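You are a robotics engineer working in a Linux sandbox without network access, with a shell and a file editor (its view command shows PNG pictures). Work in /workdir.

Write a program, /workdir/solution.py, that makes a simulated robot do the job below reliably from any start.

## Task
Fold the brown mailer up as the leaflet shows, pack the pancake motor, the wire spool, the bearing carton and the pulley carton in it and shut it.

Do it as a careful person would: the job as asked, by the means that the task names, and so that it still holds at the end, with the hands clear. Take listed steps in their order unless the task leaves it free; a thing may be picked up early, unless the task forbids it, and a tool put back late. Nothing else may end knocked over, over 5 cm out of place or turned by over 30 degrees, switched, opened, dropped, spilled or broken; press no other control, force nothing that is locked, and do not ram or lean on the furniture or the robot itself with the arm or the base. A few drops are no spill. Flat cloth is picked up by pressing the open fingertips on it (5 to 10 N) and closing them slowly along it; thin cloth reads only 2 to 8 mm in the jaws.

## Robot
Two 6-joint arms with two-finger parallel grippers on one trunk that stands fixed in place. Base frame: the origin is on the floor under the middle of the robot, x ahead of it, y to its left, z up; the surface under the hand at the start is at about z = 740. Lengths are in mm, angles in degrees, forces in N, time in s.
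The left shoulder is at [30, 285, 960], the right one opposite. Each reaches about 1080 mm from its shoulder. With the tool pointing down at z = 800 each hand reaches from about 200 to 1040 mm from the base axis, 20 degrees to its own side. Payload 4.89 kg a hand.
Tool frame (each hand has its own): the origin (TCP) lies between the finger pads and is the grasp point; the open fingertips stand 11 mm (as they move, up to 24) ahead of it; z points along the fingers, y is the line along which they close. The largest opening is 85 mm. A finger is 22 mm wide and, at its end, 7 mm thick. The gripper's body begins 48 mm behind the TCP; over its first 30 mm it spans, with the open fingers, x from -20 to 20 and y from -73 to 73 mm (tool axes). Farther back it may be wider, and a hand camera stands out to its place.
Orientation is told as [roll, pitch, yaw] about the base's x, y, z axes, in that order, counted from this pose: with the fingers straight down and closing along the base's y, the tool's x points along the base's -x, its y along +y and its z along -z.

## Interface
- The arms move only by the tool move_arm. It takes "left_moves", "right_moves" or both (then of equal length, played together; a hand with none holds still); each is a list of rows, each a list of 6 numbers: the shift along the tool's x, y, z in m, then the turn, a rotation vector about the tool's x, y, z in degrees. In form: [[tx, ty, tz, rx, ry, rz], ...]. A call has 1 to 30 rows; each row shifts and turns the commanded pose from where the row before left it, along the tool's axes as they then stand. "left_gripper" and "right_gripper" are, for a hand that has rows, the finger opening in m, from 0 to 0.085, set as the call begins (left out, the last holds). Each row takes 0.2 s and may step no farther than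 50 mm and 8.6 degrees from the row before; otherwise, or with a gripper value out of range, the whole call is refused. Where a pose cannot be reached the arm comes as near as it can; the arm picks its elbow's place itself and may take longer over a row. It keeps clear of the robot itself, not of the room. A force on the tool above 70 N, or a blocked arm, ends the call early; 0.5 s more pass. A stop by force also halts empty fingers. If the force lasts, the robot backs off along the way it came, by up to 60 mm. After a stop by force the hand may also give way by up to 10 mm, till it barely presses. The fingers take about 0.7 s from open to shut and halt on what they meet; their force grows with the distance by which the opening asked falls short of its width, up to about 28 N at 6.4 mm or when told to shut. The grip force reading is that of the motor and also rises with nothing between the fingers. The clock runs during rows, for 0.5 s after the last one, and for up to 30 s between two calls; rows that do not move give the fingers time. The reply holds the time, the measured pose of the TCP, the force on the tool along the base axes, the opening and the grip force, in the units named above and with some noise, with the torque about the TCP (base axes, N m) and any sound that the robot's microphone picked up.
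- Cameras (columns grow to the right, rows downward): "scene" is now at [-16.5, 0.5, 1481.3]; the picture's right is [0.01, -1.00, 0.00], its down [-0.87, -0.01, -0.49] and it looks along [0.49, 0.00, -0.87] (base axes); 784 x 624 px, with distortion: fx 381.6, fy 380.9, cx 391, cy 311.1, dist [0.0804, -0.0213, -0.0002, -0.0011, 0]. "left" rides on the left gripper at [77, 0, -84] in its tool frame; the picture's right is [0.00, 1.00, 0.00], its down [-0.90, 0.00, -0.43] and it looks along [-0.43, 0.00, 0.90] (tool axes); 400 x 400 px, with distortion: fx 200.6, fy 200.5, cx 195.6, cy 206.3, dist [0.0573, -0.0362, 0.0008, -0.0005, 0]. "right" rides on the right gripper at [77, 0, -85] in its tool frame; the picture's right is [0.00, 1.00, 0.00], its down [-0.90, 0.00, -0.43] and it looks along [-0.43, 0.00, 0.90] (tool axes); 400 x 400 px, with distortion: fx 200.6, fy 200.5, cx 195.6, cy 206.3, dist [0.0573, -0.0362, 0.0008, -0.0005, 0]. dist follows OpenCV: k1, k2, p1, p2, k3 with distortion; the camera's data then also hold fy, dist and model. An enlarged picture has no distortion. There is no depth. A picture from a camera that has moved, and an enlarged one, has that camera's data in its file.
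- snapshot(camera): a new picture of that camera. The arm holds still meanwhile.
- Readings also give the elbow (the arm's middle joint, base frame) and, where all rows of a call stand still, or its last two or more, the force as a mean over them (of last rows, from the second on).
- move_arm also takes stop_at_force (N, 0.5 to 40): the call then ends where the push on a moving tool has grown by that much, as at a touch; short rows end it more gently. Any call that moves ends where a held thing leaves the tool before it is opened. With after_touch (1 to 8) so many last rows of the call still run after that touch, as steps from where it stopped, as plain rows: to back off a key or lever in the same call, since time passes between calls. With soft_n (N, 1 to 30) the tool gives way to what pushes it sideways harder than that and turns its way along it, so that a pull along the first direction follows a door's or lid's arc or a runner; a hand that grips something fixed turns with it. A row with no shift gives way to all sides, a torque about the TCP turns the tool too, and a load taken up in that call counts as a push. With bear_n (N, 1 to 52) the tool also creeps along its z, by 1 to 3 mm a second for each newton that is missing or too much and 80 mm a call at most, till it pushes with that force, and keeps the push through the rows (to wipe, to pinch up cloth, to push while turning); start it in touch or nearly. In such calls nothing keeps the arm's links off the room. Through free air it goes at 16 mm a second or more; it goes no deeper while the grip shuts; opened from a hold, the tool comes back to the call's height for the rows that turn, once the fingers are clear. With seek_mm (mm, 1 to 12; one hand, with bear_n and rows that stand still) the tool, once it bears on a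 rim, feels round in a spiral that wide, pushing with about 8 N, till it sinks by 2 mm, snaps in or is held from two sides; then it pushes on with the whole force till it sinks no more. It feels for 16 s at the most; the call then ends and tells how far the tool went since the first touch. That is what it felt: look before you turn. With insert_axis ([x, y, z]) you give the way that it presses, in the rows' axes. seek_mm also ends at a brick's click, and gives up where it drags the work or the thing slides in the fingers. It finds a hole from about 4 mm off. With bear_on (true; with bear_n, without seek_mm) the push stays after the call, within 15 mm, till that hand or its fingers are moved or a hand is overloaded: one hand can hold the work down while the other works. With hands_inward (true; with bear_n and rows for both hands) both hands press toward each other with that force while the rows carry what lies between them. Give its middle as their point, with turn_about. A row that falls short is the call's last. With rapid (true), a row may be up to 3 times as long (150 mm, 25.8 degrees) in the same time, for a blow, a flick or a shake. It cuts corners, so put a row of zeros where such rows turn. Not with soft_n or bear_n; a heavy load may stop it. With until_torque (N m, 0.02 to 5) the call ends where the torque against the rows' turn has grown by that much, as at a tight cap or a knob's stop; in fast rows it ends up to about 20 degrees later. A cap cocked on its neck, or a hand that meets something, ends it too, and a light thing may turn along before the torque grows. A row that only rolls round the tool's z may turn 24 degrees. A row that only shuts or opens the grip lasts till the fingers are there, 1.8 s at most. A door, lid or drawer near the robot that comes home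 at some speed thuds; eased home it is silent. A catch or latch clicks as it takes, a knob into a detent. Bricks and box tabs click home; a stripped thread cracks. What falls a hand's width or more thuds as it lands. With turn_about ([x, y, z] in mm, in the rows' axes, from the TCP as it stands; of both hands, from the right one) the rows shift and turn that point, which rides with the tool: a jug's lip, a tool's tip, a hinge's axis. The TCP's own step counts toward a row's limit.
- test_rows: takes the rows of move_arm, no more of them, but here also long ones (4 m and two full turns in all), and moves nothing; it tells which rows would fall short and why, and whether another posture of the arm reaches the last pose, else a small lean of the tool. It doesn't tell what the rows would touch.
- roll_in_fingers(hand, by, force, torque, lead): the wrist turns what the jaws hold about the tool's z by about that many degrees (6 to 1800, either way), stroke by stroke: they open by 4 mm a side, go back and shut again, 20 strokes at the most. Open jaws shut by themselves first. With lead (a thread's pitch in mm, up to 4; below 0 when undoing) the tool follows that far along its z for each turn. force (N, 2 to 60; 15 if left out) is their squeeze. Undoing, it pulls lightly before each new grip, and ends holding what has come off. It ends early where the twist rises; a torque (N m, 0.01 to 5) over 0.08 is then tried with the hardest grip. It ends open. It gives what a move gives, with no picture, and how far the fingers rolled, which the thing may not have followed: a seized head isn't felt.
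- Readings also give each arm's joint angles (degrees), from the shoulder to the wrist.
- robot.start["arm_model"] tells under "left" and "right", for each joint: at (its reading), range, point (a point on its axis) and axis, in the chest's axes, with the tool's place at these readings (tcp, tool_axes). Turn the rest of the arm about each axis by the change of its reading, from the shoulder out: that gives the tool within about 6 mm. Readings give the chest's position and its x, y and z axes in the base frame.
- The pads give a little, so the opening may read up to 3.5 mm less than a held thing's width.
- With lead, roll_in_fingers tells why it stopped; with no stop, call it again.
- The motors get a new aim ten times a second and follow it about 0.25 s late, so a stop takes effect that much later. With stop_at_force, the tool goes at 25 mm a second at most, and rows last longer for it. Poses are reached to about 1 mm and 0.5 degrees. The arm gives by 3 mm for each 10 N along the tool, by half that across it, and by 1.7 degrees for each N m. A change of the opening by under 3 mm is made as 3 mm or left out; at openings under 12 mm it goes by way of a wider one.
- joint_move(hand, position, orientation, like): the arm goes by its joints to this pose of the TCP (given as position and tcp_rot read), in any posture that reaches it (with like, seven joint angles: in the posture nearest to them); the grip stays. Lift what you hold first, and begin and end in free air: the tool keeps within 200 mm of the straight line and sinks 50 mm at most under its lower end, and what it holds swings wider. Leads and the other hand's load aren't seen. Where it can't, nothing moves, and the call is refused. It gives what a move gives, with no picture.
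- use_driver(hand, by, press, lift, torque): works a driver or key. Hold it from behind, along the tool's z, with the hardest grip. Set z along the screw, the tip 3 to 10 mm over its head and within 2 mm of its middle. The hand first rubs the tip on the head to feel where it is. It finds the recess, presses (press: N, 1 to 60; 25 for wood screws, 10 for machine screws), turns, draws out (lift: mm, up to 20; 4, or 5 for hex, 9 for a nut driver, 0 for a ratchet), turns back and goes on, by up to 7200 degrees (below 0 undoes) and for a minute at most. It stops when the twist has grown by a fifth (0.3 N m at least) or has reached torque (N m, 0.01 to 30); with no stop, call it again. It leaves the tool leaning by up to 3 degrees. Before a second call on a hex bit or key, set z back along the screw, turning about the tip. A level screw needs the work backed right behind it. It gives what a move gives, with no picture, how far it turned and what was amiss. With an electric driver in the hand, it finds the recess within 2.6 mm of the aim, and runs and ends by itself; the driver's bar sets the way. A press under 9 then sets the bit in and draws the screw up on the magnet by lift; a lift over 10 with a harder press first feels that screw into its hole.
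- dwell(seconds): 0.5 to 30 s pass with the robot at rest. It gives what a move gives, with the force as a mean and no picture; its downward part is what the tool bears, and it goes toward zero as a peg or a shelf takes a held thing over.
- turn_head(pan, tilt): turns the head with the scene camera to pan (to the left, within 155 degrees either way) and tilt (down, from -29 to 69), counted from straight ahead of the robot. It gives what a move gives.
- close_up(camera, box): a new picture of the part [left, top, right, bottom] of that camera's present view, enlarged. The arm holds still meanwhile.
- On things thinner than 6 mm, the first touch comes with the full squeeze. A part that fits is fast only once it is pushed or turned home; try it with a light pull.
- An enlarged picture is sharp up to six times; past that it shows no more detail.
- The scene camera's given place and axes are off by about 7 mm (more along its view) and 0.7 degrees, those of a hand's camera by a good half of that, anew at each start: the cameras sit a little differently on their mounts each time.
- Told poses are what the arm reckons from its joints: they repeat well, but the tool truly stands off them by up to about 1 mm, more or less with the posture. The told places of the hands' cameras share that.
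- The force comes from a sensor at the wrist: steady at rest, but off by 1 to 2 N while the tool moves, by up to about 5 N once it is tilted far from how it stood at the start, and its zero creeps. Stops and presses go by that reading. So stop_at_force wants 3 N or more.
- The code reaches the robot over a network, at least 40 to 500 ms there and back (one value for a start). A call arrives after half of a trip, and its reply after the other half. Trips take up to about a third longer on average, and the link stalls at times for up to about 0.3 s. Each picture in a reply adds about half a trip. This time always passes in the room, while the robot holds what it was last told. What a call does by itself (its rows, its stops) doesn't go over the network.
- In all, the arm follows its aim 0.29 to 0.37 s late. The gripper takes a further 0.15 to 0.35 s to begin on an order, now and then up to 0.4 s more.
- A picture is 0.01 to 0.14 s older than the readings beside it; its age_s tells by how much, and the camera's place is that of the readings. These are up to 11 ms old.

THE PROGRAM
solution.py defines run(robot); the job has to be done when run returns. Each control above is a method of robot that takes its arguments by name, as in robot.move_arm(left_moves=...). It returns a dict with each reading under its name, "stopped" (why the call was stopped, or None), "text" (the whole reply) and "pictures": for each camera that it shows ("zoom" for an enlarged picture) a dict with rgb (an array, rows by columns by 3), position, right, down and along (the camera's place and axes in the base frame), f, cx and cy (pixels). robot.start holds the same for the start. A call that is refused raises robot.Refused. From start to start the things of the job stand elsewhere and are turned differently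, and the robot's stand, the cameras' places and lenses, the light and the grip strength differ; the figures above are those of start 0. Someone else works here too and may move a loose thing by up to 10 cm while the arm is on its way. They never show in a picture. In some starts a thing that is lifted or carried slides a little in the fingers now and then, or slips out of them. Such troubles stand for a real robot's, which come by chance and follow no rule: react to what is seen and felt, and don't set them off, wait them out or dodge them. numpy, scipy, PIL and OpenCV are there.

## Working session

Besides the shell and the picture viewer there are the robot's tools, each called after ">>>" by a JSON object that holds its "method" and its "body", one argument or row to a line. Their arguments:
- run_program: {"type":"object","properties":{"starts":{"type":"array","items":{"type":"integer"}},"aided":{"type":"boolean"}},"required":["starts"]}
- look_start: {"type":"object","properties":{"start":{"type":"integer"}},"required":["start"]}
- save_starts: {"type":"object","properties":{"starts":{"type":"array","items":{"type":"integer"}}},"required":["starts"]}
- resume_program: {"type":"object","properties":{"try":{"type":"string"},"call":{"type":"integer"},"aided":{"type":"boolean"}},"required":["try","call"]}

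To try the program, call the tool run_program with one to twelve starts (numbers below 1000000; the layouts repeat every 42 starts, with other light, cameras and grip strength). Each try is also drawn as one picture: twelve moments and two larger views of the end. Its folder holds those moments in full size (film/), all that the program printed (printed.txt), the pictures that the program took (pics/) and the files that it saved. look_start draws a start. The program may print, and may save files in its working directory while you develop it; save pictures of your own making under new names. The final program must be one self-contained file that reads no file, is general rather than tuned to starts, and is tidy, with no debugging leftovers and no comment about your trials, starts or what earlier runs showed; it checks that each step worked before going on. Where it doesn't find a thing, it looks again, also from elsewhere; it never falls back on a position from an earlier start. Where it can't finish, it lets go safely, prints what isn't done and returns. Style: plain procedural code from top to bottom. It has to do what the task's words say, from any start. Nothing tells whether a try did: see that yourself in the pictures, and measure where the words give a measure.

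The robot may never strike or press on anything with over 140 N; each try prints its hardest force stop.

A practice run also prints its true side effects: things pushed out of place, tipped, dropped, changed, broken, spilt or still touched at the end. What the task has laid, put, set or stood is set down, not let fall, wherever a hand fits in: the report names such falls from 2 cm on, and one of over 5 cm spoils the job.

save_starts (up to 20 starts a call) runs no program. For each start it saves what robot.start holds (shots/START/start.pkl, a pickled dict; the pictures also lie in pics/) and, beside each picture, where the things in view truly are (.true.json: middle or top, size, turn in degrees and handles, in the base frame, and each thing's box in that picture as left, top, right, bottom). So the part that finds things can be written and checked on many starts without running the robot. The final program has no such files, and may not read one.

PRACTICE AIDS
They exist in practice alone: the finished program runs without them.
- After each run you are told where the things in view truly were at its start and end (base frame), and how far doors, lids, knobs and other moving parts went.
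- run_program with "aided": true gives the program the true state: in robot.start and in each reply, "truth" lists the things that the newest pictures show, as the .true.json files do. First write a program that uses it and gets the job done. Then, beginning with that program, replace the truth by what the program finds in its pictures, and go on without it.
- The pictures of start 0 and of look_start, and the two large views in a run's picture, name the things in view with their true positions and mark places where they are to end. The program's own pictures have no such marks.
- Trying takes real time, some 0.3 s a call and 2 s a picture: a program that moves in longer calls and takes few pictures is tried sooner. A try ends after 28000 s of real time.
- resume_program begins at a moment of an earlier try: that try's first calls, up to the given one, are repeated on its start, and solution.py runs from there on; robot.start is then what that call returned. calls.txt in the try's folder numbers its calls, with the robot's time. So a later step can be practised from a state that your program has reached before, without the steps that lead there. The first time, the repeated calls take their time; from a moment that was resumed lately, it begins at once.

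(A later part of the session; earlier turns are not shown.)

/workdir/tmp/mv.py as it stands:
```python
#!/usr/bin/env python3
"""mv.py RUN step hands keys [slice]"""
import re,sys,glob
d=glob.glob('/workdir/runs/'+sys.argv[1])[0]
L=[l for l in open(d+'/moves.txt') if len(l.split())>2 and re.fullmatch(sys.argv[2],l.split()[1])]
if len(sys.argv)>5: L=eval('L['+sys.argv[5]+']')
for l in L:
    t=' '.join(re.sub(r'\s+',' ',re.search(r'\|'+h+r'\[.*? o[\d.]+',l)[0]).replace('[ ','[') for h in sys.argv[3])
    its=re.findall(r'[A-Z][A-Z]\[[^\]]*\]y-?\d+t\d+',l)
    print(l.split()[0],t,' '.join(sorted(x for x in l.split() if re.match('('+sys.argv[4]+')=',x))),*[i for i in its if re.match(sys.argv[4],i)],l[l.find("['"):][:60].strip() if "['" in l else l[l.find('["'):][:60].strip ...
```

>>> {"method": "run_program", "body": {
  "starts": [4,6,10,11,13,15],
  "aided": true
}}

```text
start 4: the program ran to its end; ended at 658 s after 345 calls; force stops 0; side effects: none; picture: runs/043_start4/film.png
truly, at the start (base frame, mm): brown mailer middle [359.0, 172.0, 741.0], turned -78.0 degrees; pancake motor middle [443.0, -157.0, 764.0], turned -97.0 degrees; brown mailer inside top [363.0, 173.0, 743.0], turned -78.0 degrees; wire spool middle [434.0, -233.0, 758.0], turned -97.0 degrees; bearing carton middle [360.0, -147.0, 758.0], turned -97.0 degrees; pulley carton middle [350.0, -222.0, 759.0], turned -97.0 degrees; brown mailer lid middle [524.0, 208.0, 741.0], turned to -0.0 degrees (shut 90.0, open 0.0); brown mailer back wall middle [443.0, 190.0, 741.0], turned to -0.0 degrees (shut 90.0, open 0.0); brown mailer tuck flap middle [603.0, 225.0, 741.0], turned to -0.0 degrees (shut 90.0, open 0.0); brown mailer left lid wing middle [503.0, 309.0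, 741.0], turned to 0.0 degrees (shut 90.0, open 0.0); brown mailer right lid wing middle [547.0, 107.0, 741.0], turned to 0.0 degrees (shut 90.0, open 0.0); mailer leaflet middle [754.0, 148.0, 873.0], turned -80.0 degrees; brown mailer left back ear middle [416.0, 302.0, 741.0], turned to 0.0 degrees (shut 90.0, open 0.0); brown mailer right back ear middle [466.0, 78.0, 741.0], turned to 0.0 degrees (shut 90.0, open 0.0); brown mailer left outer wall middle [333.0, 291.0, 741.0], turned to -0.0 degrees (shut 90.0, open 0.0); brown mailer right outer wall middle [385.0, 52.0, 741.0], turned to -0.0 degrees (shut 90.0, open 0.0)
truly, at the end (base frame, mm): brown mailer middle [415.0, 173.0, 741.0], turned -91.0 degrees; spares board middle [397.0, -190.0, 744.0], turned -97.0 degrees; brown mailer left wall top middle [417.0, 264.0, 799.0], turned to 92.8 degrees (shut 90.0, open 0.0); brown mailer right wall top middle [413.0, 83.0, 799.0], turned to 91.4 degrees (shut 90.0, open 0.0); brown mailer left outer wall middle [417.0, 267.0, 771.0], turned to 89.5 degrees (shut 90.0, open 0.0); brown mailer left inner wall middle [417.0, 260.0, 771.0], turned to 86.4 degrees (shut 90.0, open 0.0); brown mailer left lid wing middle [417.0, 254.0, 776.0], turned to 93.2 degrees (shut 90.0, open 0.0); brown mailer right outer wall middle [413.0, 80.0, 771.0], turned to 89.5 degrees (shut 90.0, open 0.0); brown mailer right inner wall middle [413.0, 87.0, 771.0], turned to 87.9 degrees (shut 90.0, open 0.0); brown mailer right lid wing middle [413.0, 92.0, 776.0], turned to 92.5 degrees (shut 90.0, open 0.0); blue shop towel middle [519.0, 677.0, 754.0], its own corners [[542.0, 669.0, 741.0], [575.0, 736.0, 743.0], [553.0, 696.0, 761.0], [436.0, 594.0, 741.0]], 29% lying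 open; brown mailer lid middle [415.0, 173.0, 797.0], turned to 91.3 degrees (shut 90.0, open 0.0); brown mailer back wall middle [471.0, 172.0, 771.0], turned to 91.1 degrees (shut 90.0, open 0.0); brown mailer tuck flap middle [361.0, 175.0, 769.0], turned to 88.3 degrees (shut 90.0, open 0.0); brown mailer front wall middle [358.0, 175.0, 770.0], turned to 89.3 degrees (shut 90.0, open 0.0); mailer leaflet middle [754.0, 148.0, 873.0], turned -80.0 degrees
truly, parts that move: brown mailer lid turns from 90 (shut) to 0 (open) degrees: -0 at the start, -74.7 to 91.3 on the way, 91.3 at the end; brown mailer back wall turns from 90 (shut) to 0 (open) degrees: -0 at the start, -0.1 to 162.1 on the way, 91.1 at the end; brown mailer tuck flap turns from 90 (shut) to 0 (open) degrees: -0 at the start, -9.2 to 116.7 on the way, 88.3 at the end; brown mailer left lid wing turns from 90 (shut) to 0 (open) degrees: 0 at the start, 0 to 158.2 on the way, 93.2 at the end; brown mailer right lid wing turns from 90 (shut) to 0 (open) degrees: 0 at the start, 0 to 156.9 on the way, 92.5 at the end; brown mailer left back ear turns from 90 (shut) to 0 (open) degrees: 0 at the start, -78.8 to 153.2 on the way, 89.5 at the end; brown mailer right back ear turns from 90 (shut) to 0 (open) degrees: 0 at the start, -78.8 to 153 on the way, 89.5 at the end; brown mailer left outer wall turns from 90 (shut) to 0 (open) degrees: -0 at the start, -0 to 90.5 on the way, 89.5 at the end
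The mailer is folded, packed and shut.

start 6: the program ran to its end; ended at 746 s after 352 calls; force stops 0; side effects: none; picture: runs/043_start6/film.png
truly, at the start (base frame, mm): brown mailer middle [306.0, 207.0, 741.0], turned -87.0 degrees; pancake motor middle [407.0, -124.0, 764.0], turned -94.0 degrees; brown mailer inside top [310.0, 207.0, 743.0], turned -87.0 degrees; wire spool middle [401.0, -200.0, 758.0], turned -94.0 degrees; bearing carton middle [323.0, -118.0, 758.0], turned -94.0 degrees; pulley carton middle [317.0, -193.0, 759.0], turned -94.0 degrees; spares board middle [362.0, -159.0, 744.0], turned -94.0 degrees; brown mailer tuck flap middle [555.0, 221.0, 741.0], turned to -0.0 degrees (shut 90.0, open 0.0); brown mailer lid middle [475.0, 216.0, 741.0], turned to -0.0 degrees (shut 90.0, open 0.0); brown mailer right lid wing middle [481.0, 113.0, 741.0], turned to 0.0 degrees (shut 90.0, open 0.0); brown mailer left lid wing middle [470.0, 319.0, 741.0], turned to 0.0 degrees (shut 90.0, open 0.0); brown mailer back wall middle [391.0, 212.0, 741.0], turned to -0.0 degrees (shut 90.0, open 0.0); mailer leaflet middle [788.0, 177.0, 873.0], turned -100.0 degrees; brown mailer right back ear middle [396.0, 97.0, 741.0], turned to 0.0 degrees (shut 90.0, open 0.0); brown mailer left back ear middle [384.0, 326.0, 741.0], turned to 0.0 degrees (shut 90.0, open 0.0); brown mailer right outer wall middle [312.0, 85.0, 741.0], turned to -0.0 degrees (shut 90.0, open 0.0)
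truly, at the end (base frame, mm): brown mailer middle [414.0, 172.0, 741.0], turned -91.0 degrees; spares board middle [362.0, -159.0, 744.0], turned -94.0 degrees; brown mailer left wall top middle [416.0, 262.0, 799.0], turned to 92.9 degrees (shut 90.0, open 0.0); brown mailer right wall top middle [412.0, 82.0, 800.0], turned to 89.7 degrees (shut 90.0, open 0.0); brown mailer left outer wall middle [416.0, 265.0, 771.0], turned to 89.5 degrees (shut 90.0, open 0.0); brown mailer left lid wing middle [416.0, 253.0, 776.0], turned to 91.1 degrees (shut 90.0, open 0.0); brown mailer left inner wall middle [415.0, 258.0, 771.0], turned to 86.4 degrees (shut 90.0, open 0.0); brown mailer right outer wall middle [411.0, 78.0, 771.0], turned to 89.5 degrees (shut 90.0, open 0.0); brown mailer right inner wall middle [412.0, 85.0, 771.0], turned to 89.6 degrees (shut 90.0, open 0.0); brown mailer right lid wing middle [412.0, 91.0, 776.0], turned to 92.4 degrees (shut 90.0, open 0.0); blue shop towel middle [520.0, 677.0, 754.0], its own corners [[543.0, 669.0, 741.0], [576.0, 736.0, 743.0], [553.0, 695.0, 761.0], [436.0, 594.0, 741.0]], 29% lying open; brown mailer lid middle [414.0, 172.0, 797.0], turned to 91.3 degrees (shut 90.0, open 0.0); brown mailer back wall middle [469.0, 170.0, 771.0], turned to 91.1 degrees (shut 90.0, open 0.0); brown mailer tuck flap middle [360.0, 173.0, 769.0], turned to 88.2 degrees (shut 90.0, open 0.0); brown mailer front wall middle [357.0, 173.0, 770.0], turned to 89.3 degrees (shut 90.0, open 0.0)
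truly, parts that move: brown mailer tuck flap turns from 90 (shut) to 0 (open) degrees: -0 at the start, -10.7 to 114.6 on the way, 88.2 at the end; brown mailer lid turns from 90 (shut) to 0 (open) degrees: -0 at the start, -73.7 to 91.3 on the way, 91.3 at the end; brown mailer right lid wing turns from 90 (shut) to 0 (open) degrees: 0 at the start, 0 to 156.4 on the way, 92.4 at the end; brown mailer left lid wing turns from 90 (shut) to 0 (open) degrees: 0 at the start, 0 to 154.5 on the way, 91.1 at the end; brown mailer back wall turns from 90 (shut) to 0 (open) degrees: -0 at the start, -0.1 to 162.1 on the way, 91.1 at the end; brown mailer right back ear turns from 90 (shut) to 0 (open) degrees: 0 at the start, -78.9 to 152.7 on the way, 89.5 at the end; brown mailer left back ear turns from 90 (shut) to 0 (open) degrees: 0 at the start, -78.9 to 153 on the way, 89.5 at the end; brown mailer right outer wall turns from 90 (shut) to 0 (open) degrees: -0 at the start, -0 to 90.5 on the way, 89.5 at the end
The mailer is folded, packed and shut.

start 10: the program ran to its end; ended at 612 s after 352 calls; force stops 0; side effects: none; picture: runs/043_start10/film.png
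truly, at the start (base frame, mm): brown mailer middle [320.0, 206.0, 741.0], turned -77.0 degrees; pancake motor middle [426.0, -141.0, 764.0], turned -91.0 degrees; brown mailer inside top [324.0, 207.0, 743.0], turned -77.0 degrees; wire spool middle [425.0, -217.0, 758.0], turned -91.0 degrees; bearing carton middle [342.0, -140.0, 758.0], turned -91.0 degrees; pulley carton middle [341.0, -216.0, 759.0], turned -91.0 degrees; mailer leaflet middle [743.0, 200.0, 873.0], turned -82.0 degrees; brown mailer tuck flap middle [563.0, 263.0, 741.0], turned to -0.0 degrees (shut 90.0, open 0.0); brown mailer lid middle [485.0, 245.0, 741.0], turned to -0.0 degrees (shut 90.0, open 0.0); brown mailer right lid wing middle [509.0, 144.0, 741.0], turned to 0.0 degrees (shut 90.0, open 0.0); brown mailer left lid wing middle [462.0, 345.0, 741.0], turned to 0.0 degrees (shut 90.0, open 0.0); brown mailer back wall middle [403.0, 225.0, 741.0], turned to -0.0 degrees (shut 90.0, open 0.0); brown mailer right back ear middle [428.0, 113.0, 741.0], turned to 0.0 degrees (shut 90.0, open 0.0); brown mailer left back ear middle [375.0, 337.0, 741.0], turned to 0.0 degrees (shut 90.0, open 0.0); spares board middle [383.0, -179.0, 744.0], turned -91.0 degrees
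truly, at the end (base frame, mm): brown mailer middle [414.0, 172.0, 741.0], turned -91.0 degrees; spares board middle [383.0, -179.0, 744.0], turned -91.0 degrees; brown mailer left wall top middle [416.0, 262.0, 799.0], turned to 93.4 degrees (shut 90.0, open 0.0); brown mailer right wall top middle [412.0, 82.0, 799.0], turned to 92.4 degrees (shut 90.0, open 0.0); brown mailer left outer wall middle [416.0, 265.0, 771.0], turned to 89.5 degrees (shut 90.0, open 0.0); brown mailer left lid wing middle [417.0, 253.0, 776.0], turned to 91.9 degrees (shut 90.0, open 0.0); brown mailer left inner wall middle [416.0, 258.0, 771.0], turned to 85.9 degrees (shut 90.0, open 0.0); brown mailer right outer wall middle [412.0, 78.0, 771.0], turned to 89.5 degrees (shut 90.0, open 0.0); brown mailer right inner wall middle [413.0, 86.0, 771.0], turned to 86.9 degrees (shut 90.0, open 0.0); brown mailer right lid wing middle [413.0, 91.0, 776.0], turned to 92.6 degrees (shut 90.0, open 0.0); blue shop towel middle [520.0, 677.0, 754.0], its own corners [[543.0, 669.0, 741.0], [576.0, 736.0, 743.0], [553.0, 695.0, 761.0], [436.0, 594.0, 741.0]], 29% lying open; brown mailer lid middle [415.0, 172.0, 797.0], turned to 91.2 degrees (shut 90.0, open 0.0); brown mailer back wall middle [470.0, 171.0, 771.0], turned to 91.1 degrees (shut 90.0, open 0.0); brown mailer tuck flap middle [361.0, 173.0, 769.0], turned to 88.3 degrees (shut 90.0, open 0.0); brown mailer front wall middle [358.0, 173.0, 770.0], turned to 89.3 degrees (shut 90.0, open 0.0); mailer leaflet middle [743.0, 200.0, 873.0], turned -82.0 degrees
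truly, parts that move: brown mailer tuck flap turns from 90 (shut) to 0 (open) degrees: -0 at the start, -8.5 to 115 on the way, 88.3 at the end; brown mailer lid turns from 90 (shut) to 0 (open) degrees: -0 at the start, -74.6 to 91.3 on the way, 91.2 at the end; brown mailer right lid wing turns from 90 (shut) to 0 (open) degrees: 0 at the start, 0 to 157.3 on the way, 92.6 at the end; brown mailer left lid wing turns from 90 (shut) to 0 (open) degrees: 0 at the start, 0 to 156.7 on the way, 91.9 at the end; brown mailer back wall turns from 90 (shut) to 0 (open) degrees: -0 at the start, -0.1 to 162.1 on the way, 91.1 at the end; brown mailer right back ear turns from 90 (shut) to 0 (open) degrees: 0 at the start, -78.9 to 154 on the way, 89.5 at the end; brown mailer left back ear turns from 90 (shut) to 0 (open) degrees: 0 at the start, -78.9 to 151.1 on the way, 89.5 at the end; brown mailer right outer wall turns from 90 (shut) to 0 (open) degrees: -0 at the start, -0 to 90.5 on the way, 89.5 at the end
The mailer is folded, packed and shut.

start 11: the program ran to its end; ended at 656 s after 355 calls; force stops 0; side effects: none; picture: runs/043_start11/film.png
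truly, at the start (base frame, mm): brown mailer middle [300.0, 125.0, 741.0], turned -75.0 degrees; pancake motor middle [387.0, -126.0, 764.0], turned -72.0 degrees; brown mailer inside top [304.0, 126.0, 743.0], turned -75.0 degrees; wire spool middle [410.0, -199.0, 758.0], turned -72.0 degrees; bearing carton middle [307.0, -152.0, 758.0], turned -72.0 degrees; pulley carton middle [330.0, -224.0, 759.0], turned -72.0 degrees; brown mailer tuck flap middle [540.0, 191.0, 741.0], turned to -0.0 degrees (shut 90.0, open 0.0); brown mailer lid middle [463.0, 170.0, 741.0], turned to -0.0 degrees (shut 90.0, open 0.0); brown mailer right lid wing middle [491.0, 70.0, 741.0], turned to 0.0 degrees (shut 90.0, open 0.0); mailer leaflet middle [787.0, 162.0, 873.0], turned -91.0 degrees; brown mailer back wall middle [382.0, 148.0, 741.0], turned to -0.0 degrees (shut 90.0, open 0.0); brown mailer left lid wing middle [437.0, 269.0, 741.0], turned to 0.0 degrees (shut 90.0, open 0.0); brown mailer right back ear middle [411.0, 36.0, 741.0], turned to 0.0 degrees (shut 90.0, open 0.0); spares board middle [359.0, -175.0, 744.0], turned -72.0 degrees; brown mailer left back ear middle [351.0, 258.0, 741.0], turned to 0.0 degrees (shut 90.0, open 0.0); brown mailer right outer wall middle [332.0, 7.0, 741.0], turned to -0.0 degrees (shut 90.0, open 0.0)
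truly, at the end (base frame, mm): brown mailer middle [416.0, 172.0, 741.0], turned -91.0 degrees; spares board middle [359.0, -175.0, 744.0], turned -72.0 degrees; brown mailer left wall top middle [418.0, 262.0, 799.0], turned to 93.1 degrees (shut 90.0, open 0.0); brown mailer right wall top middle [414.0, 82.0, 799.0], turned to 92.5 degrees (shut 90.0, open 0.0); brown mailer left outer wall middle [418.0, 265.0, 771.0], turned to 89.5 degrees (shut 90.0, open 0.0); brown mailer left lid wing middle [419.0, 253.0, 776.0], turned to 91.1 degrees (shut 90.0, open 0.0); brown mailer left inner wall middle [418.0, 258.0, 771.0], turned to 86.2 degrees (shut 90.0, open 0.0); brown mailer right outer wall middle [414.0, 78.0, 771.0], turned to 89.5 degrees (shut 90.0, open 0.0); brown mailer right inner wall middle [414.0, 85.0, 771.0], turned to 86.8 degrees (shut 90.0, open 0.0); brown mailer right lid wing middle [415.0, 91.0, 776.0], turned to 94.0 degrees (shut 90.0, open 0.0); blue shop towel middle [520.0, 677.0, 754.0], its own corners [[543.0, 669.0, 741.0], [576.0, 736.0, 743.0], [553.0, 695.0, 761.0], [436.0, 594.0, 741.0]], 29% lying open; brown mailer lid middle [417.0, 172.0, 797.0], turned to 91.3 degrees (shut 90.0, open 0.0); brown mailer back wall middle [472.0, 171.0, 771.0], turned to 91.1 degrees (shut 90.0, open 0.0); brown mailer tuck flap middle [363.0, 173.0, 769.0], turned to 88.2 degrees (shut 90.0, open 0.0); brown mailer front wall middle [359.0, 173.0, 770.0], turned to 89.3 degrees (shut 90.0, open 0.0)
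truly, parts that move: brown mailer tuck flap turns from 90 (shut) to 0 (open) degrees: -0 at the start, -10 to 115.8 on the way, 88.2 at the end; brown mailer lid turns from 90 (shut) to 0 (open) degrees: -0 at the start, -75 to 91.3 on the way, 91.3 at the end; brown mailer right lid wing turns from 90 (shut) to 0 (open) degrees: 0 at the start, 0 to 159.4 on the way, 94 at the end; brown mailer back wall turns from 90 (shut) to 0 (open) degrees: -0 at the start, -0 to 162.1 on the way, 91.1 at the end; brown mailer left lid wing turns from 90 (shut) to 0 (open) degrees: 0 at the start, 0 to 155.2 on the way, 91.1 at the end; brown mailer right back ear turns from 90 (shut) to 0 (open) degrees: 0 at the start, -78.9 to 155.7 on the way, 89.5 at the end; brown mailer left back ear turns from 90 (shut) to 0 (open) degrees: 0 at the start, -78.9 to 151.2 on the way, 89.5 at the end; brown mailer right outer wall turns from 90 (shut) to 0 (open) degrees: -0 at the start, -0 to 90.5 on the way, 89.5 at the end
The mailer is folded, packed and shut.

start 13: the program ran to its end; ended at 773 s after 377 calls; force stops 0; side effects: none; picture: runs/043_start13/film.png
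truly, at the start (base frame, mm): brown mailer middle [296.0, 191.0, 741.0], turned -87.0 degrees; pancake motor middle [388.0, -141.0, 764.0], turned -89.0 degrees; brown mailer inside top [300.0, 191.0, 743.0], turned -87.0 degrees; wire spool middle [390.0, -217.0, 758.0], turned -89.0 degrees; bearing carton middle [304.0, -143.0, 758.0], turned -89.0 degrees; pulley carton middle [306.0, -219.0, 759.0], turned -89.0 degrees; brown mailer tuck flap middle [545.0, 205.0, 741.0], turned to -0.0 degrees (shut 90.0, open 0.0); mailer leaflet middle [785.0, 156.0, 873.0], turned -105.0 degrees; brown mailer lid middle [465.0, 201.0, 741.0], turned to -0.0 degrees (shut 90.0, open 0.0); brown mailer left lid wing middle [460.0, 304.0, 741.0], turned to 0.0 degrees (shut 90.0, open 0.0); brown mailer right lid wing middle [472.0, 98.0, 741.0], turned to 0.0 degrees (shut 90.0, open 0.0); brown mailer back wall middle [382.0, 196.0, 741.0], turned to -0.0 degrees (shut 90.0, open 0.0); brown mailer left back ear middle [373.0, 310.0, 741.0], turned to 0.0 degrees (shut 90.0, open 0.0); brown mailer right back ear middle [387.0, 81.0, 741.0], turned to 0.0 degrees (shut 90.0, open 0.0); spares board middle [347.0, -180.0, 744.0], turned -89.0 degrees; brown mailer left outer wall middle [289.0, 313.0, 741.0], turned to -0.0 degrees (shut 90.0, open 0.0)
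truly, at the end (base frame, mm): brown mailer middle [413.0, 172.0, 741.0], turned -91.0 degrees; spares board middle [347.0, -180.0, 744.0], turned -89.0 degrees; brown mailer left wall top middle [415.0, 262.0, 799.0], turned to 92.8 degrees (shut 90.0, open 0.0); brown mailer right wall top middle [412.0, 82.0, 799.0], turned to 92.4 degrees (shut 90.0, open 0.0); brown mailer left outer wall middle [415.0, 265.0, 771.0], turned to 89.5 degrees (shut 90.0, open 0.0); brown mailer left lid wing middle [415.0, 253.0, 776.0], turned to 91.9 degrees (shut 90.0, open 0.0); brown mailer left inner wall middle [415.0, 258.0, 771.0], turned to 86.4 degrees (shut 90.0, open 0.0); brown mailer right outer wall middle [412.0, 78.0, 771.0], turned to 89.5 degrees (shut 90.0, open 0.0); brown mailer right inner wall middle [412.0, 85.0, 771.0], turned to 86.9 degrees (shut 90.0, open 0.0); brown mailer right lid wing middle [413.0, 92.0, 776.0], turned to 95.4 degrees (shut 90.0, open 0.0); blue shop towel middle [520.0, 677.0, 754.0], its own corners [[543.0, 669.0, 741.0], [576.0, 736.0, 743.0], [553.0, 695.0, 761.0], [436.0, 594.0, 741.0]], 29% lying open; brown mailer lid middle [414.0, 172.0, 797.0], turned to 91.4 degrees (shut 90.0, open 0.0); brown mailer back wall middle [469.0, 171.0, 771.0], turned to 91.0 degrees (shut 90.0, open 0.0); brown mailer tuck flap middle [360.0, 172.0, 769.0], turned to 88.2 degrees (shut 90.0, open 0.0); brown mailer front wall middle [357.0, 173.0, 770.0], turned to 89.3 degrees (shut 90.0, open 0.0)
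truly, parts that move: brown mailer tuck flap turns from 90 (shut) to 0 (open) degrees: -0 at the start, -8.8 to 115.4 on the way, 88.2 at the end; brown mailer lid turns from 90 (shut) to 0 (open) degrees: -0 at the start, -74.7 to 91.4 on the way, 91.4 at the end; brown mailer left lid wing turns from 90 (shut) to 0 (open) degrees: 0 at the start, 0 to 156.4 on the way, 91.9 at the end; brown mailer right lid wing turns from 90 (shut) to 0 (open) degrees: 0 at the start, 0 to 161.5 on the way, 95.4 at the end; brown mailer back wall turns from 90 (shut) to 0 (open) degrees: -0 at the start, -0 to 162.2 on the way, 91 at the end; brown mailer left back ear turns from 90 (shut) to 0 (open) degrees: 0 at the start, -78.9 to 153.1 on the way, 89.5 at the end; brown mailer right back ear turns from 90 (shut) to 0 (open) degrees: 0 at the start, -78.9 to 153.7 on the way, 89.5 at the end; brown mailer left outer wall turns from 90 (shut) to 0 (open) degrees: -0 at the start, -0 to 90.5 on the way, 89.5 at the end
Trying to pack the pancake motor: it slipped from the fingers.
The mailer is folded, packed and shut.

start 15: the program ran to its end; ended at 633 s after 352 calls; force stops 0; side effects: none; picture: runs/043_start15/film.png
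truly, at the start (base frame, mm): brown mailer middle [334.0, 154.0, 741.0], turned -77.0 degrees; pancake motor middle [420.0, -128.0, 764.0], turned -82.0 degrees; brown mailer inside top [338.0, 155.0, 743.0], turned -77.0 degrees; wire spool middle [430.0, -203.0, 758.0], turned -82.0 degrees; bearing carton middle [337.0, -139.0, 758.0], turned -82.0 degrees; pulley carton middle [347.0, -215.0, 759.0], turned -82.0 degrees; mailer leaflet middle [755.0, 158.0, 873.0], turned -88.0 degrees; brown mailer tuck flap middle [578.0, 208.0, 741.0], turned to -0.0 degrees (shut 90.0, open 0.0); brown mailer lid middle [499.0, 191.0, 741.0], turned to -0.0 degrees (shut 90.0, open 0.0); spares board middle [384.0, -171.0, 744.0], turned -82.0 degrees; brown mailer left lid wing middle [478.0, 292.0, 741.0], turned to 0.0 degrees (shut 90.0, open 0.0); brown mailer right lid wing middle [523.0, 90.0, 741.0], turned to 0.0 degrees (shut 90.0, open 0.0); brown mailer back wall middle [417.0, 172.0, 741.0], turned to -0.0 degrees (shut 90.0, open 0.0); brown mailer left back ear middle [391.0, 284.0, 741.0], turned to 0.0 degrees (shut 90.0, open 0.0); brown mailer right back ear middle [441.0, 60.0, 741.0], turned to 0.0 degrees (shut 90.0, open 0.0); brown mailer right inner wall middle [375.0, -28.0, 741.0], turned to 0.0 degrees (shut 90.0, open 0.0)
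truly, at the end (base frame, mm): brown mailer middle [413.0, 172.0, 741.0], turned -91.0 degrees; spares board middle [384.0, -171.0, 744.0], turned -82.0 degrees; brown mailer left wall top middle [415.0, 262.0, 799.0], turned to 92.7 degrees (shut 90.0, open 0.0); brown mailer right wall top middle [412.0, 82.0, 799.0], turned to 92.5 degrees (shut 90.0, open 0.0); brown mailer left outer wall middle [415.0, 266.0, 771.0], turned to 89.5 degrees (shut 90.0, open 0.0); brown mailer left lid wing middle [415.0, 253.0, 776.0], turned to 92.2 degrees (shut 90.0, open 0.0); brown mailer left inner wall middle [415.0, 258.0, 771.0], turned to 86.6 degrees (shut 90.0, open 0.0); brown mailer right outer wall middle [411.0, 79.0, 771.0], turned to 89.5 degrees (shut 90.0, open 0.0); brown mailer right lid wing middle [412.0, 91.0, 776.0], turned to 91.1 degrees (shut 90.0, open 0.0); brown mailer right inner wall middle [412.0, 86.0, 771.0], turned to 86.8 degrees (shut 90.0, open 0.0); blue shop towel middle [520.0, 677.0, 754.0], its own corners [[543.0, 669.0, 741.0], [576.0, 736.0, 743.0], [553.0, 695.0, 761.0], [436.0, 594.0, 741.0]], 29% lying open; brown mailer lid middle [414.0, 172.0, 797.0], turned to 91.3 degrees (shut 90.0, open 0.0); brown mailer back wall middle [469.0, 171.0, 771.0], turned to 91.1 degrees (shut 90.0, open 0.0); brown mailer tuck flap middle [359.0, 173.0, 769.0], turned to 88.2 degrees (shut 90.0, open 0.0); brown mailer front wall middle [356.0, 173.0, 770.0], turned to 89.3 degrees (shut 90.0, open 0.0); mailer leaflet middle [755.0, 158.0, 873.0], turned -88.0 degrees
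truly, parts that move: brown mailer tuck flap turns from 90 (shut) to 0 (open) degrees: -0 at the start, -10.5 to 115.8 on the way, 88.2 at the end; brown mailer lid turns from 90 (shut) to 0 (open) degrees: -0 at the start, -74 to 91.3 on the way, 91.3 at the end; brown mailer left lid wing turns from 90 (shut) to 0 (open) degrees: 0 at the start, 0 to 156.5 on the way, 92.2 at the end; brown mailer right lid wing turns from 90 (shut) to 0 (open) degrees: 0 at the start, 0 to 155.2 on the way, 91.1 at the end; brown mailer back wall turns from 90 (shut) to 0 (open) degrees: -0 at the start, -0.1 to 162.2 on the way, 91.1 at the end; brown mailer left back ear turns from 90 (shut) to 0 (open) degrees: 0 at the start, -78.8 to 152.2 on the way, 89.5 at the end; brown mailer right back ear turns from 90 (shut) to 0 (open) degrees: 0 at the start, -78.8 to 154.2 on the way, 89.5 at the end; brown mailer right inner wall turns from 90 (shut) to 0 (open) degrees: 0 at the start, 0 to 108.8 on the way, 86.8 at the end
The mailer is folded, packed and shut.
```

```bash
cd /workdir; for s in 4 6 10 11 13 15; do python3 tmp/mv.py 043_start$s pc r 'WS|BC|PM|PC' '-1:' | cut -c50-230; done; python3 tmp/mv.py 043_start13 'pm|let|see' r 'PM' ':34' | cut -c1-200; grep -A16 '== pm' runs/043_start13/log.txt | cut -c1-220 | head -24
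```

```text
PM[-44.4  -0.9  18. ]y-1t0 WS[ 5.5 22.3 12. ]y-98t0 BC[  6.7 -22.7  12. ]y-90t0 PC[51.6 -1.5 13. ]y0t0 
  PM[-44.8  -1.   18. ]y0t0 WS[ 5.3 22.9 12. ]y-95t0 BC[  6.2 -23.1  12. ]y-90t0 PC[51.2 -2.2 13. ]y-1t0 
 PM[-43.9  -0.1  18. ]y0t0 WS[ 6.  24.2 12. ]y-91t0 BC[  6.2 -22.8  12. ]y-90t0 PC[52.1  0.4 13. ]y0t0 
PM[-45.9  -0.6  18. ]y-1t0 WS[ 5.9 23.7 12. ]y-73t0 BC[  6.3 -22.3  12. ]y-90t0 PC[52.1 -1.  13. ]y0t0 
PM[-44.1  -0.4  18. ]y0t0 WS[ 5.8 22.9 12. ]y-89t0 BC[  6.  -21.1  12. ]y-90t0 PC[53.9  0.1 13. ]y0t0 
PM[-44.4   0.2  18. ]y-1t0 WS[ 6.4 24.6 12. ]y-81t0 BC[  6.8 -22.4  12. ]y-90t0 PC[51.6 -1.1 13. ]y-1t0 
529.5 |r[199.5 -20.4 153.4] F[-0.8 0.2 0. ] o52.7  PM[310.4 -30.8  24. ]y-89t0 
531.5 |r[349.4 -31.7 184. ] F[-1. -0.4 0.3] o84.7  PM[310.4 -30.8  24. ]y-89t0 
533.8 |r[311.3 44.1 93.9] F[-0.2 -0.4 1.2] o84.7  PM[310.4 -30.8  24. ]y-89t0 
535.9 |r[311. -29.6 67.9] F[-0.3 -0.1 0.3] o84.7  PM[310.4 -30.8  24. ]y-89t0 
538.2 |r[311. -29.7 59.7] F[-0.2 -0.1 0.4] o58.1  PM[310.4 -30.8  24. ]y-89t0 
540.7 |r[311. -29.4 21.9] F[-0.7 0.4 0.6] o58.1  PM[310.4 -30.8  24. ]y-89t0 
542.8 |r[310.9 -29.4 19.2] F[-1.1 -0. 1.1] o42.2  PM[311.4 -30.8  24. ]y-90t0 
544.0 |r[311.3 -29.6 54.9] F[-0.6 -0.4 -2.1] o42.2  PM[311.4 -30.8  60. ]y-90t0 
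545.9 |r[249.7 -20.6 53. ] F[-0.9 -0.3 -0.2] o29.9  PM[282.3 -19.9  24. ]y-68t0 ['stopped in row 6 (right hand): the held thing left the too
548.3 |r[249.4 -20.6 52.9] F[-1. -0.2 -0.7] o29.9  
550.3 |r[249.4 -20.6 54.3] F[-1. -0.4 -0.4] o42.2  
552.1 |r[248.6 -20.9 144.5] F[-0.6 0.6 0.2] o42.2  
553.2 |r[248.7 -20.9 152.5] F[0.1 -0.2 -0.9] o42.2  
556.3 |r[289.1 11.3 207.2] F[-1.2 -0.2 0.6] o42.2  
559.6 |r[60.1 -69.9 262.9] F[0.4 0.1 -0.2] o85.3  
561.5 |r[60.2 -69.7 263. ] F[0.3 0.2 -0.2] o85.3  
564.8 |r[289.7 9.4 218.9] F[-0.9 -0.2 0.1] o85.3  
567.4 |r[199.8 -19.8 163.1] F[-0.4 0.4 -0.3] o85.3  PM[282.6 -21.9  24. ]y-68t0 
569.4 |r[349.2 -34.2 183.1] F[-0.3 0. 0.4] o85.3  PM[282.6 -21.9  24. ]y-68t0 
571.7 |r[258. 47.9 93.6] F[-0.5 0. 0.4] o85.3  PM[282.6 -21.9  24. ]y-68t0 
573.9 |r[282.9 -20.8 68. ] F[-0.4 -0.4 0.6] o85.3  PM[282.6 -21.9  24. ]y-68t0 
576.3 |r[282.9 -20.7 59.5] F[-0.2 -0.2 0.7] o58.5  PM[282.6 -21.9  24. ]y-68t0 
578.8 |r[282.7 -20.9 21.6] F[-0.6 -1. 0. ] o58.5  PM[282.6 -21.9  24. ]y-68t0 
580.8 |r[282.6 -20.8 18.9] F[-0.9 -1.3 0. ] o42.2  PM[283.6 -21.9  24. ]y-68t0 
581.9 |r[282.7 -20.7 53.6] F[-0.9 -0.5 -1.5] o42.2  PM[283.6 -21.9  59. ]y-68t0 
584.7 |r[184.6 -9.9 53.8] F[0.2 -0.2 -1.2] o42.2  PM[186.7  -9.6  59. ]y0t0 
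587.8 |r[-45.5 0. 54.5] F[-0.5 0.1 -1.5] o42.2  PM[-43.7   0.7  60. ]y0t0 
590.5 |r[-45. -0.6 12.8] F[0.2 0.6 0.1] o42.2  PM[-43.7  -0.3  18. ]y0t0 
592.3 |r[-45. -0.6 13. ] F[0.4 1.1 0.3] o49.6  PM[-43.7  -0.3  18. ]y0t0 
594.1 |r[-44.9 -0.3 111.2] F[0.4 0.4 0.1] o49.6  PM[-43.7  -0.3  18. ]y0t0 
767.4 |r[95. -13.5 57.3] F[4.8 -0.2 21.4] o0.0  
769.2 |r[134.7 -14.5 128.2] F[1.4 0.5 -1.3] o0.0  
770.3 |r[134.6 -14.7 153.3] F[0.8 0.9 -1.2] o0.0  
772.7 |r[289.2 22. 205.6] F[-1.6 -0.3 1.2] o0.0  
== pm 527
  spot#41 [42.4 42.1]f9e[-1.6 -1.7 -0.9]
  spot#42 [41.1 40.3]f9e[ 1.2 -0.8 -0.9]
  spot#43 [40.5 39.7]f9e[-3.4 -0.2  0.9]
  !! 545.9 ['stopped in row 6 (right hand): the held thing left the tool; the commanded pose is now the measured one']
  FAIL it slipped from the fingers ['pack:905', 'go:179']
== let 546
== see 556
  look#45 q0.92 d[-0.4  0.5  0.5] err[ 0.  -0.3  0.2] front=86/90 back=88 lid=-37/-40 tuck=9/11
== pm 565
  spot#46 [44.4 42.5]f9e[-2.2 -3.2 -1.1]
  spot#47 [40.8 40.7]f9e[ 1.2 -0.5 -0.1]
  spot#48 [40.5 40.4]f9e[-3.  -1.6  1. ]
  look#49 q0.91 d[-0.  -0.3 -0.5] err[ 0.  -0.7 -0.4] front=90 back=87 lid=-36 tuck=9
== pc 594
  spot#51 [43.7 27.9]f9e[ 1.6  0.5 -0.7]
  spot#52 [42.9 28.3]f9e[ 1.1 -0.5 -0.9]
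  spot#53 [43.  34.7]f9e[-3.5  0.  -1.1]
  look#54 q0.92 d[ 0.2 -0.4  0. ] err[ 0.2 -1.1 -0.3] front=90 back=87 lid=-36 tuck=9
== wingL 624
  look#56 q0.91 d[-1.7  1.3  0.3] err[ 2.5  1.2 -0.1] front=91 back=91/91 lid=-29/-29 tuck=7/8 LW=96/92
== wingR 662
  look#57 q0.97 d[-6.  -0.8  0.1] err[ 0.5 -0.6  0. ] front=91 back=90/91 lid=-28/-30 tuck=7/9 RW=96/96
== tuck 693
```

```bash
cd /workdir && cat mock.py | cut -c1-260
```

```text
"""Kinematic stand-in: checks joint limits, reach and arm-arm clearance of solution.py"""
import numpy as np,pickle,sys,json,os
from scipy.spatial.transform import Rotation as Rot
IDX=[0,1,3,4,5,6]
class Arm:
    def __init__(s,m):
        s.q0=np.array(m['at'])[IDX];s.rng=np.array(m['range'])[IDX];s.P=np.array(m['point'])[IDX]+[0,0,960];s.A=np.array(m['axis'])[IDX];s.A/=np.linalg.norm(s.A,axis=1)[:,None]
        s.t=np.array(m['tcp'])+[0,0,960];s.R=Rot.from_matrix(np.array(m['tool_axes']).T).as_matrix();s.q=s.q0.copy()
    def fk(s,q):
        R=np.eye(3);t=np.zeros(3);P=[];A=[]
        for i in range(6):
            P.append(R@s.P[i]+t);A.append(R@s.A[i])
            Q=Rot.from_rotvec(s.A[i]*np.radians(q[i]-s.q0[i])).as_matrix();t=t+R@(s.P[i]-Q@s.P[i]);R=R@Q
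        return R@s.t+t,R@s.R,np.array(P),np.array(A)
    def ik(s,p,R):
        for k in range(25):
            t,Q,P,A=s.fk(s.q);e=np.r_[p-t,200*Rot.from_matrix(R@Q.T).as_rotvec()]
            if np.linalg.norm(e)<.2:break
            J=np.r_[np.cross(A,t-P).T,200*A.T];s.q=s.q+np.degrees(J.T@np.linalg.solve(J@J.T+25*np.eye(6),e))
        return np.linalg.norm(e)
    def spheres(s,o):
        t,R,P,A=s.fk(s.q);out=[]
        def cap(a,b,r,n):
            for k in np.linspace(0,1,max(2,int(np.linalg.norm(b-a)/r*1.5))):out.append((*(a+(b-a)*k),r,n))
        cap(P[1],P[2]+A[1]*((P[1]-P[2])@A[1]),60,0);cap(P[2],P[3],48,1)
        d=(P[4]-P[3])/np.linalg.norm(P[4]-P[3]);cap(P[3]-d*20,P[4],45,2)
        w=P[5]-R[:,2]*100;d=(w-P[4])/100;cap(P[4]-d*20,w,45,3);cap(w-R[:,2]*20,t-R[:,2]*100,42,4)
        cap(t+R@[77,-5,-95],t+R@[77,5,-95],28,5)
        tp=np.sqrt(57.5**2-(o/2-5.7)**2)-33.2
        for g in(-1,1):
            for x in(-5,5):cap(t+R@[x,g*(o/2+5),tp-6],t+R@[x,g*(o/2+7),tp-40],7,6)
            cap(t+R@[0,g*(o/2+20),tp-50],t+R@[0,g*(50+o/8),-64-o/10+o/3.5],15,6);cap(t+R@[0,g*(o/2+7),tp-48],t+R@[0,g*15,-80],19,6)
        return np.array(out)
NAMES=['upper','fore','w1','w2','body','cam','finger']
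class Robot:
    class Refused(Exception):pass
    def __init__(s,n=0):
        s.start=pickle.load(open(f'/workdir/shots/{n}/start.pkl','rb'));s.start['truth']=json.load(open(f'/workdir/shots/{n}/pics/000_scene.true.json'))['things']
        s.arm={h:Arm(s.start['arm_model'][h]) for h in('left','right')};s.cmd={h:a.fk(a.q)[:2] for h,a in s.arm.items()};s.o={'left':85,'right':85};s.t=0;s.n=0;s.check=None
    def reply(s):
        r={'stopped':None,'text':'time_s','time_s':s.t,'pictures':s.start['pictures'],'truth':[]}
        for h,a in s.arm.items():
            p,R=s.cmd[h];r[h+'_position']=list(p);r[h+'_tcp_rot']=list(Rot.from_matrix(R@np.diag([-1,1,-1])).as_euler('xyz',degrees=True));r[h+'_contact_force']=[0,0,0];r[h+'_torque']=[0,0,0];r[h+'_opening']=s.o[h];r[h+'_grasp_force']=0
            r[h+'_joint angles']=list(np.insert(a.q,2,0))
        return r
    def move_arm(s,**k):
        s.n+=1;bad={};n=len(k.get('left_moves') or k['right_moves']);kw=k;rows=n
        for h in s.arm:
            if h+'_gripper' in k:s.o[h]=k[h+'_gripper']*1000
        near=(1e9,)
        for i in range(n):
            for h,a in s.arm.items():
                if h+'_moves' not in k:continue
                w=np.array(k[h+'_moves'][i]);p,R=s.cmd[h]
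                assert np.linalg.norm(w[:3])<=.05 and np.linalg.norm(w[3:])<=8.6,w
                s.cmd[h]=p+R@w[:3]*1000,R@Rot.from_rotvec(w[3:],degrees=True).as_matrix()
                q=a.q.copy();e=a.ik(*s.cmd[h])
                if e>1:bad[h+' reach']=round(e)
                if np.abs(a.q-q).max()>25:bad[h+' fast']=round(np.abs(a.q-q).max())
                for j in range(6):
                    if not a.rng[j,0]+4<a.q[j]<a.rng[j,1]-4:bad[f'{h} j{j}']=round(a.q[j])
                if not 15<abs(a.q[4])<165:bad[h+' wrist singular']=round(a.q[4])
            L,Q=(s.arm[h].spheres(s.o[h]) for h in('left','right'))
            D=np.linalg.norm(L[:,None,:3]-Q[None,:,:3],axis=2)-L[:,None,3]-Q[None,:,3];a,b=np.unravel_index(D.argmin(),D.shape)
            near=min(near,(round(D.min()),NAMES[int(L[a,4])],NAMES[int(Q[b,4])],i))
            for h,Z in(('left',L),('right',Q)):
                z=Z[Z[:,4]<6];m=(z[:,2]-z[:,3]-740).min()
                if m<10:bad[h+' table']=round(m)
                z=Z[Z[:,4]>0];m=(np.hypot(z[:,0],z[:,1])-z[:,3]-45).min()
                if m<15:bad[h+' trunk']=round(m)
                a=Z[Z[:,4]==0];b=Z[Z[:,4]>=3];m=(np.linalg.norm(a[:,None,:3]-b[None,:,:3],axis=2)-a[:,None,3]-b[None,:,3]).min()
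                if m<60:bad[h+" self"]=round(m)
                lf=[t for t in s.start['truth'] if t['name']=='mailer leaflet'][0]; c,n=np.array(lf['centre'][:2]),np.radians(lf['yaw']+90)
                a=(Z[:,:2]-c)@[np.cos(n),np.sin(n)]; b=(Z[:,:2]-c)@[-np.sin(n),np.cos(n)]; kk=(Z[:,2]-Z[:,3]<1005)&(abs(b)<215+Z[:,3])
                if kk.any():
                    m=(((-108+(np.minimum(Z[:,2],1005)-740)*.45-a)*.91-Z[:,3])[kk]).min()
                    if m<10:bad[h+' leaflet']=round(m)
                if h+'_moves' in kw and G:
                    fast=np.linalg.norm(kw[h+'_moves'][i][:3])>.026
                    if i==0:s.cloud=G['placed'](G['S']['box'],CLOUD[0],CLOUD[1])
                    if i==0 or not hasattr(s,'cloud'):s.cloud=G['placed'](G['S']['box'],CLOUD[0],CLOUD[1])
                    z=Z[(Z[:,4]>1)&((Z[:,4]<6)|fast)];D2=np.linalg.norm(z[:,None,:3]-s.cloud[None],axis=2)-z[:,3:4];a,b=np.unravel_index(D2.argmin(),D2.shape)
                    key=f"{h} {NAMES[int(z[a,4])]}~{list(G['PANELS'])[CLOUD[1][b]]}"
                    if D2.min()<2:bad[key]=min(bad.get(key,9),round(D2.min()))
        if near[0]<20:bad['arms']=near
        s.t+=rows*.2+.8
        if os.environ.get('Q'):print('  q',s.n,*[np.round(a.q) for a in s.arm.values()],near)
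        if bad:print('   MOCK',G['S'].get('step'),[f.lineno for f in inspect.stack() if f.filename=='solution.py' and f.function not in ('go','shift','f')][0],bad)
        return s.reply()
    def dwell(s,seconds):s.t+=seconds;return s.reply()
    def snapshot(s,camera):
        p=dict(s.start['pictures'][camera]); s.t+=.3
        if camera!='scene':
            t,R=s.cmd[camera]; p.update(position=t+R@[77,0,-84],right=R[:,1],down=R@[-.903,0,-.43],along=R@[-.43,0,.903],mat=np.zeros((400,400),bool))
            m=G['silhouette'](p,G['S']['box']); p['rgb']=np.where(m[...,None],[150,128,100],[120,150,138]).astype(np.uint8); del p['mat']
        return {'text':'','pictures':{camera:p},'truth':s.start['truth']}
G={}
import inspect
if __name__=='__main__':
    src=open('/workdir/solution.py').read();os.chdir('/workdir/tmp');g=G;exec(compile(src,'solution.py','exec'),g);g['RESUME']=None
    P,O=g['POINTS'],g['OWNERS'];mid=np.array([P[O==n].mean(0) for n in range(O.max()+1)])[O];CLOUD=np.r_[P[::2],(P+(mid-P)*.35)[::3],(P+(mid-P)*.7)[::5]],np.r_[O[::2],O[::3],O[::5]]
    lines=src.split('\n')
    def force(h):
        f=inspect.currentframe().f_back;l=lines[f.f_lineno-1];v=f.f_locals;n=f.f_code.co_name
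        if l.strip().startswith('idle'):return np.zeros(3)
        if n=='hold':return np.array([0,0,v['newton']])
        if n=='lift':return 12*np.r_[g['cs'](v['out'])*g['cs'](v['angle'])[0],g['cs'](v['angle'])[1]]
        if n=='meet_edge':return np.r_[v['newton']*g['cs'](v['out']),2]
        return np.zeros(3)
    g['force']=force;g['require']=lambda *a:0
    if not os.environ.get('V'):g['match']=lambda v,d:(1,g['S']['box'])
    def fi(name,*a,**k):
        t=[t for t in r.start['truth'] if t['name']==name][0];g['go']({'right':g['overhead']((390,-180),-180,250)},{'right':85});g['go']({'right':g['overhead'](t['centre'][:2],t['yaw']-90,160)});G['IT']={name:((*t['centre'][:2],t['yaw']),t['size'][:2],9)};retu
    g['find_item']=fi;g['spot_items']=lambda v:G['IT'];g['room']=lambda *a:1
    r=Robot(int(sys.argv[1]) if len(sys.argv)>1 else 0);g['run'](r);print('total time',round(r.t),'calls',r.n)
```

```bash
cd /workdir && for r in 041_start17 043_start4 043_start6 043_start10 042_start5; do python3 tmp/mv.py $r pc r 'FW|BW|front|back|PC' '-4:-1' | cut -c1-150; done; grep -h "force on the tool changed" runs/04[23]*/log.txt | wc -l; grep -c "force on the tool changed" runs/04[23]*/moves.txt | tr '\n' ' '; grep -h "force on the tool changed" runs/04[23]*/moves.txt | cut -d' ' -f2 | sort | uniq -c
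```

```text
600.8 |r[50.9 -0.1 53.9] F[-0.6 -0.2 -1. ] o42.1 back=89 front=90 PC[51.2 -0.1 55. ]y0t0 
603.7 |r[51.1 -0.1 11.5] F[-1. -0.6 0.3] o42.1 back=89 front=90 PC[51.2 -0.1 13. ]y0t0 ["stopped in row 4 (right hand): the force on the tool chang
605.5 |r[51.1 -0. 12.6] F[-1. -0.2 0. ] o49.2 back=89 front=90 PC[51.2 -1.1 13. ]y0t0 
513.8 |r[50.3 -0.9 53.8] F[-0.2 0.5 -0.4] o42.1 back=89 front=90 PC[50.6 -1.5 54. ]y0t0 
516.6 |r[51.4 -0.7 12.4] F[-0.3 0.8 0.3] o42.1 back=89 front=90 PC[51.6 -1.5 13. ]y0t0 ["stopped in row 4 (right hand): the force on the tool chang
518.4 |r[51.4 -0.7 13.4] F[-0.5 0.5 -0.6] o48.9 back=89 front=90 PC[51.6 -1.5 13. ]y0t0 
588.1 |r[50.3 -0.5 52.2] F[-0.1 -1.2 -0.9] o42.2 back=89 front=90 PC[50.2 -0.2 55. ]y0t0 
591.1 |r[50.8 -0.2 10.1] F[-0.6 -0.8 -0.2] o42.2 back=89 front=90 PC[50.2 -0.2 13. ]y0t0 ["stopped in row 4 (right hand): the force on the tool chang
592.9 |r[50.8 -0.2 11.1] F[-0.6 -1.1 -0.7] o48.8 back=89 front=89 PC[51.2 -2.2 13. ]y-1t0 
476.0 |r[50.1 -0.2 53.8] F[-0.1 -0. 0.5] o42.0 back=89 front=90 PC[51.1  0.4 55. ]y0t0 
478.6 |r[50.9 0.1 11.8] F[-0.3 -0.2 1.2] o42.0 back=89 front=90 PC[52.1  0.4 13. ]y0t0 ["stopped in row 4 (right hand): the force on the tool chang
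480.3 |r[50.9 0.2 12.8] F[-0.3 0.2 0.7] o48.7 back=89 front=90 PC[52.1  0.4 13. ]y0t0 
519.2 |r[51.1 0.7 53.8] F[1.1 0.2 0.2] o42.0 back=89 front=90 PC[51.3  0.7 55. ]y0t0 
521.7 |r[51. 1.2 12.4] F[0.9 0.6 2.5] o42.0 back=89 front=90 PC[51.3  0.7 13. ]y0t0 
523.9 |r[51.2 1. 12.5] F[1. -0.4 0.9] o48.8 back=89 front=90 PC[51.3  1.7 13. ]y0t0 
13
runs/042_start1/moves.txt:1 runs/042_start3/moves.txt:1 runs/042_start5/moves.txt:0 runs/042_start9/moves.txt:1 runs/043_start10/moves.txt:2 runs/043_start11/moves.txt:2 runs/043_start13/moves.txt:1 runs/043_start15/moves.txt:2 runs/043_start4/moves.txt:2 runs/043_start6/moves.txt:1       5 bc
      6 pc
      2 pm
```

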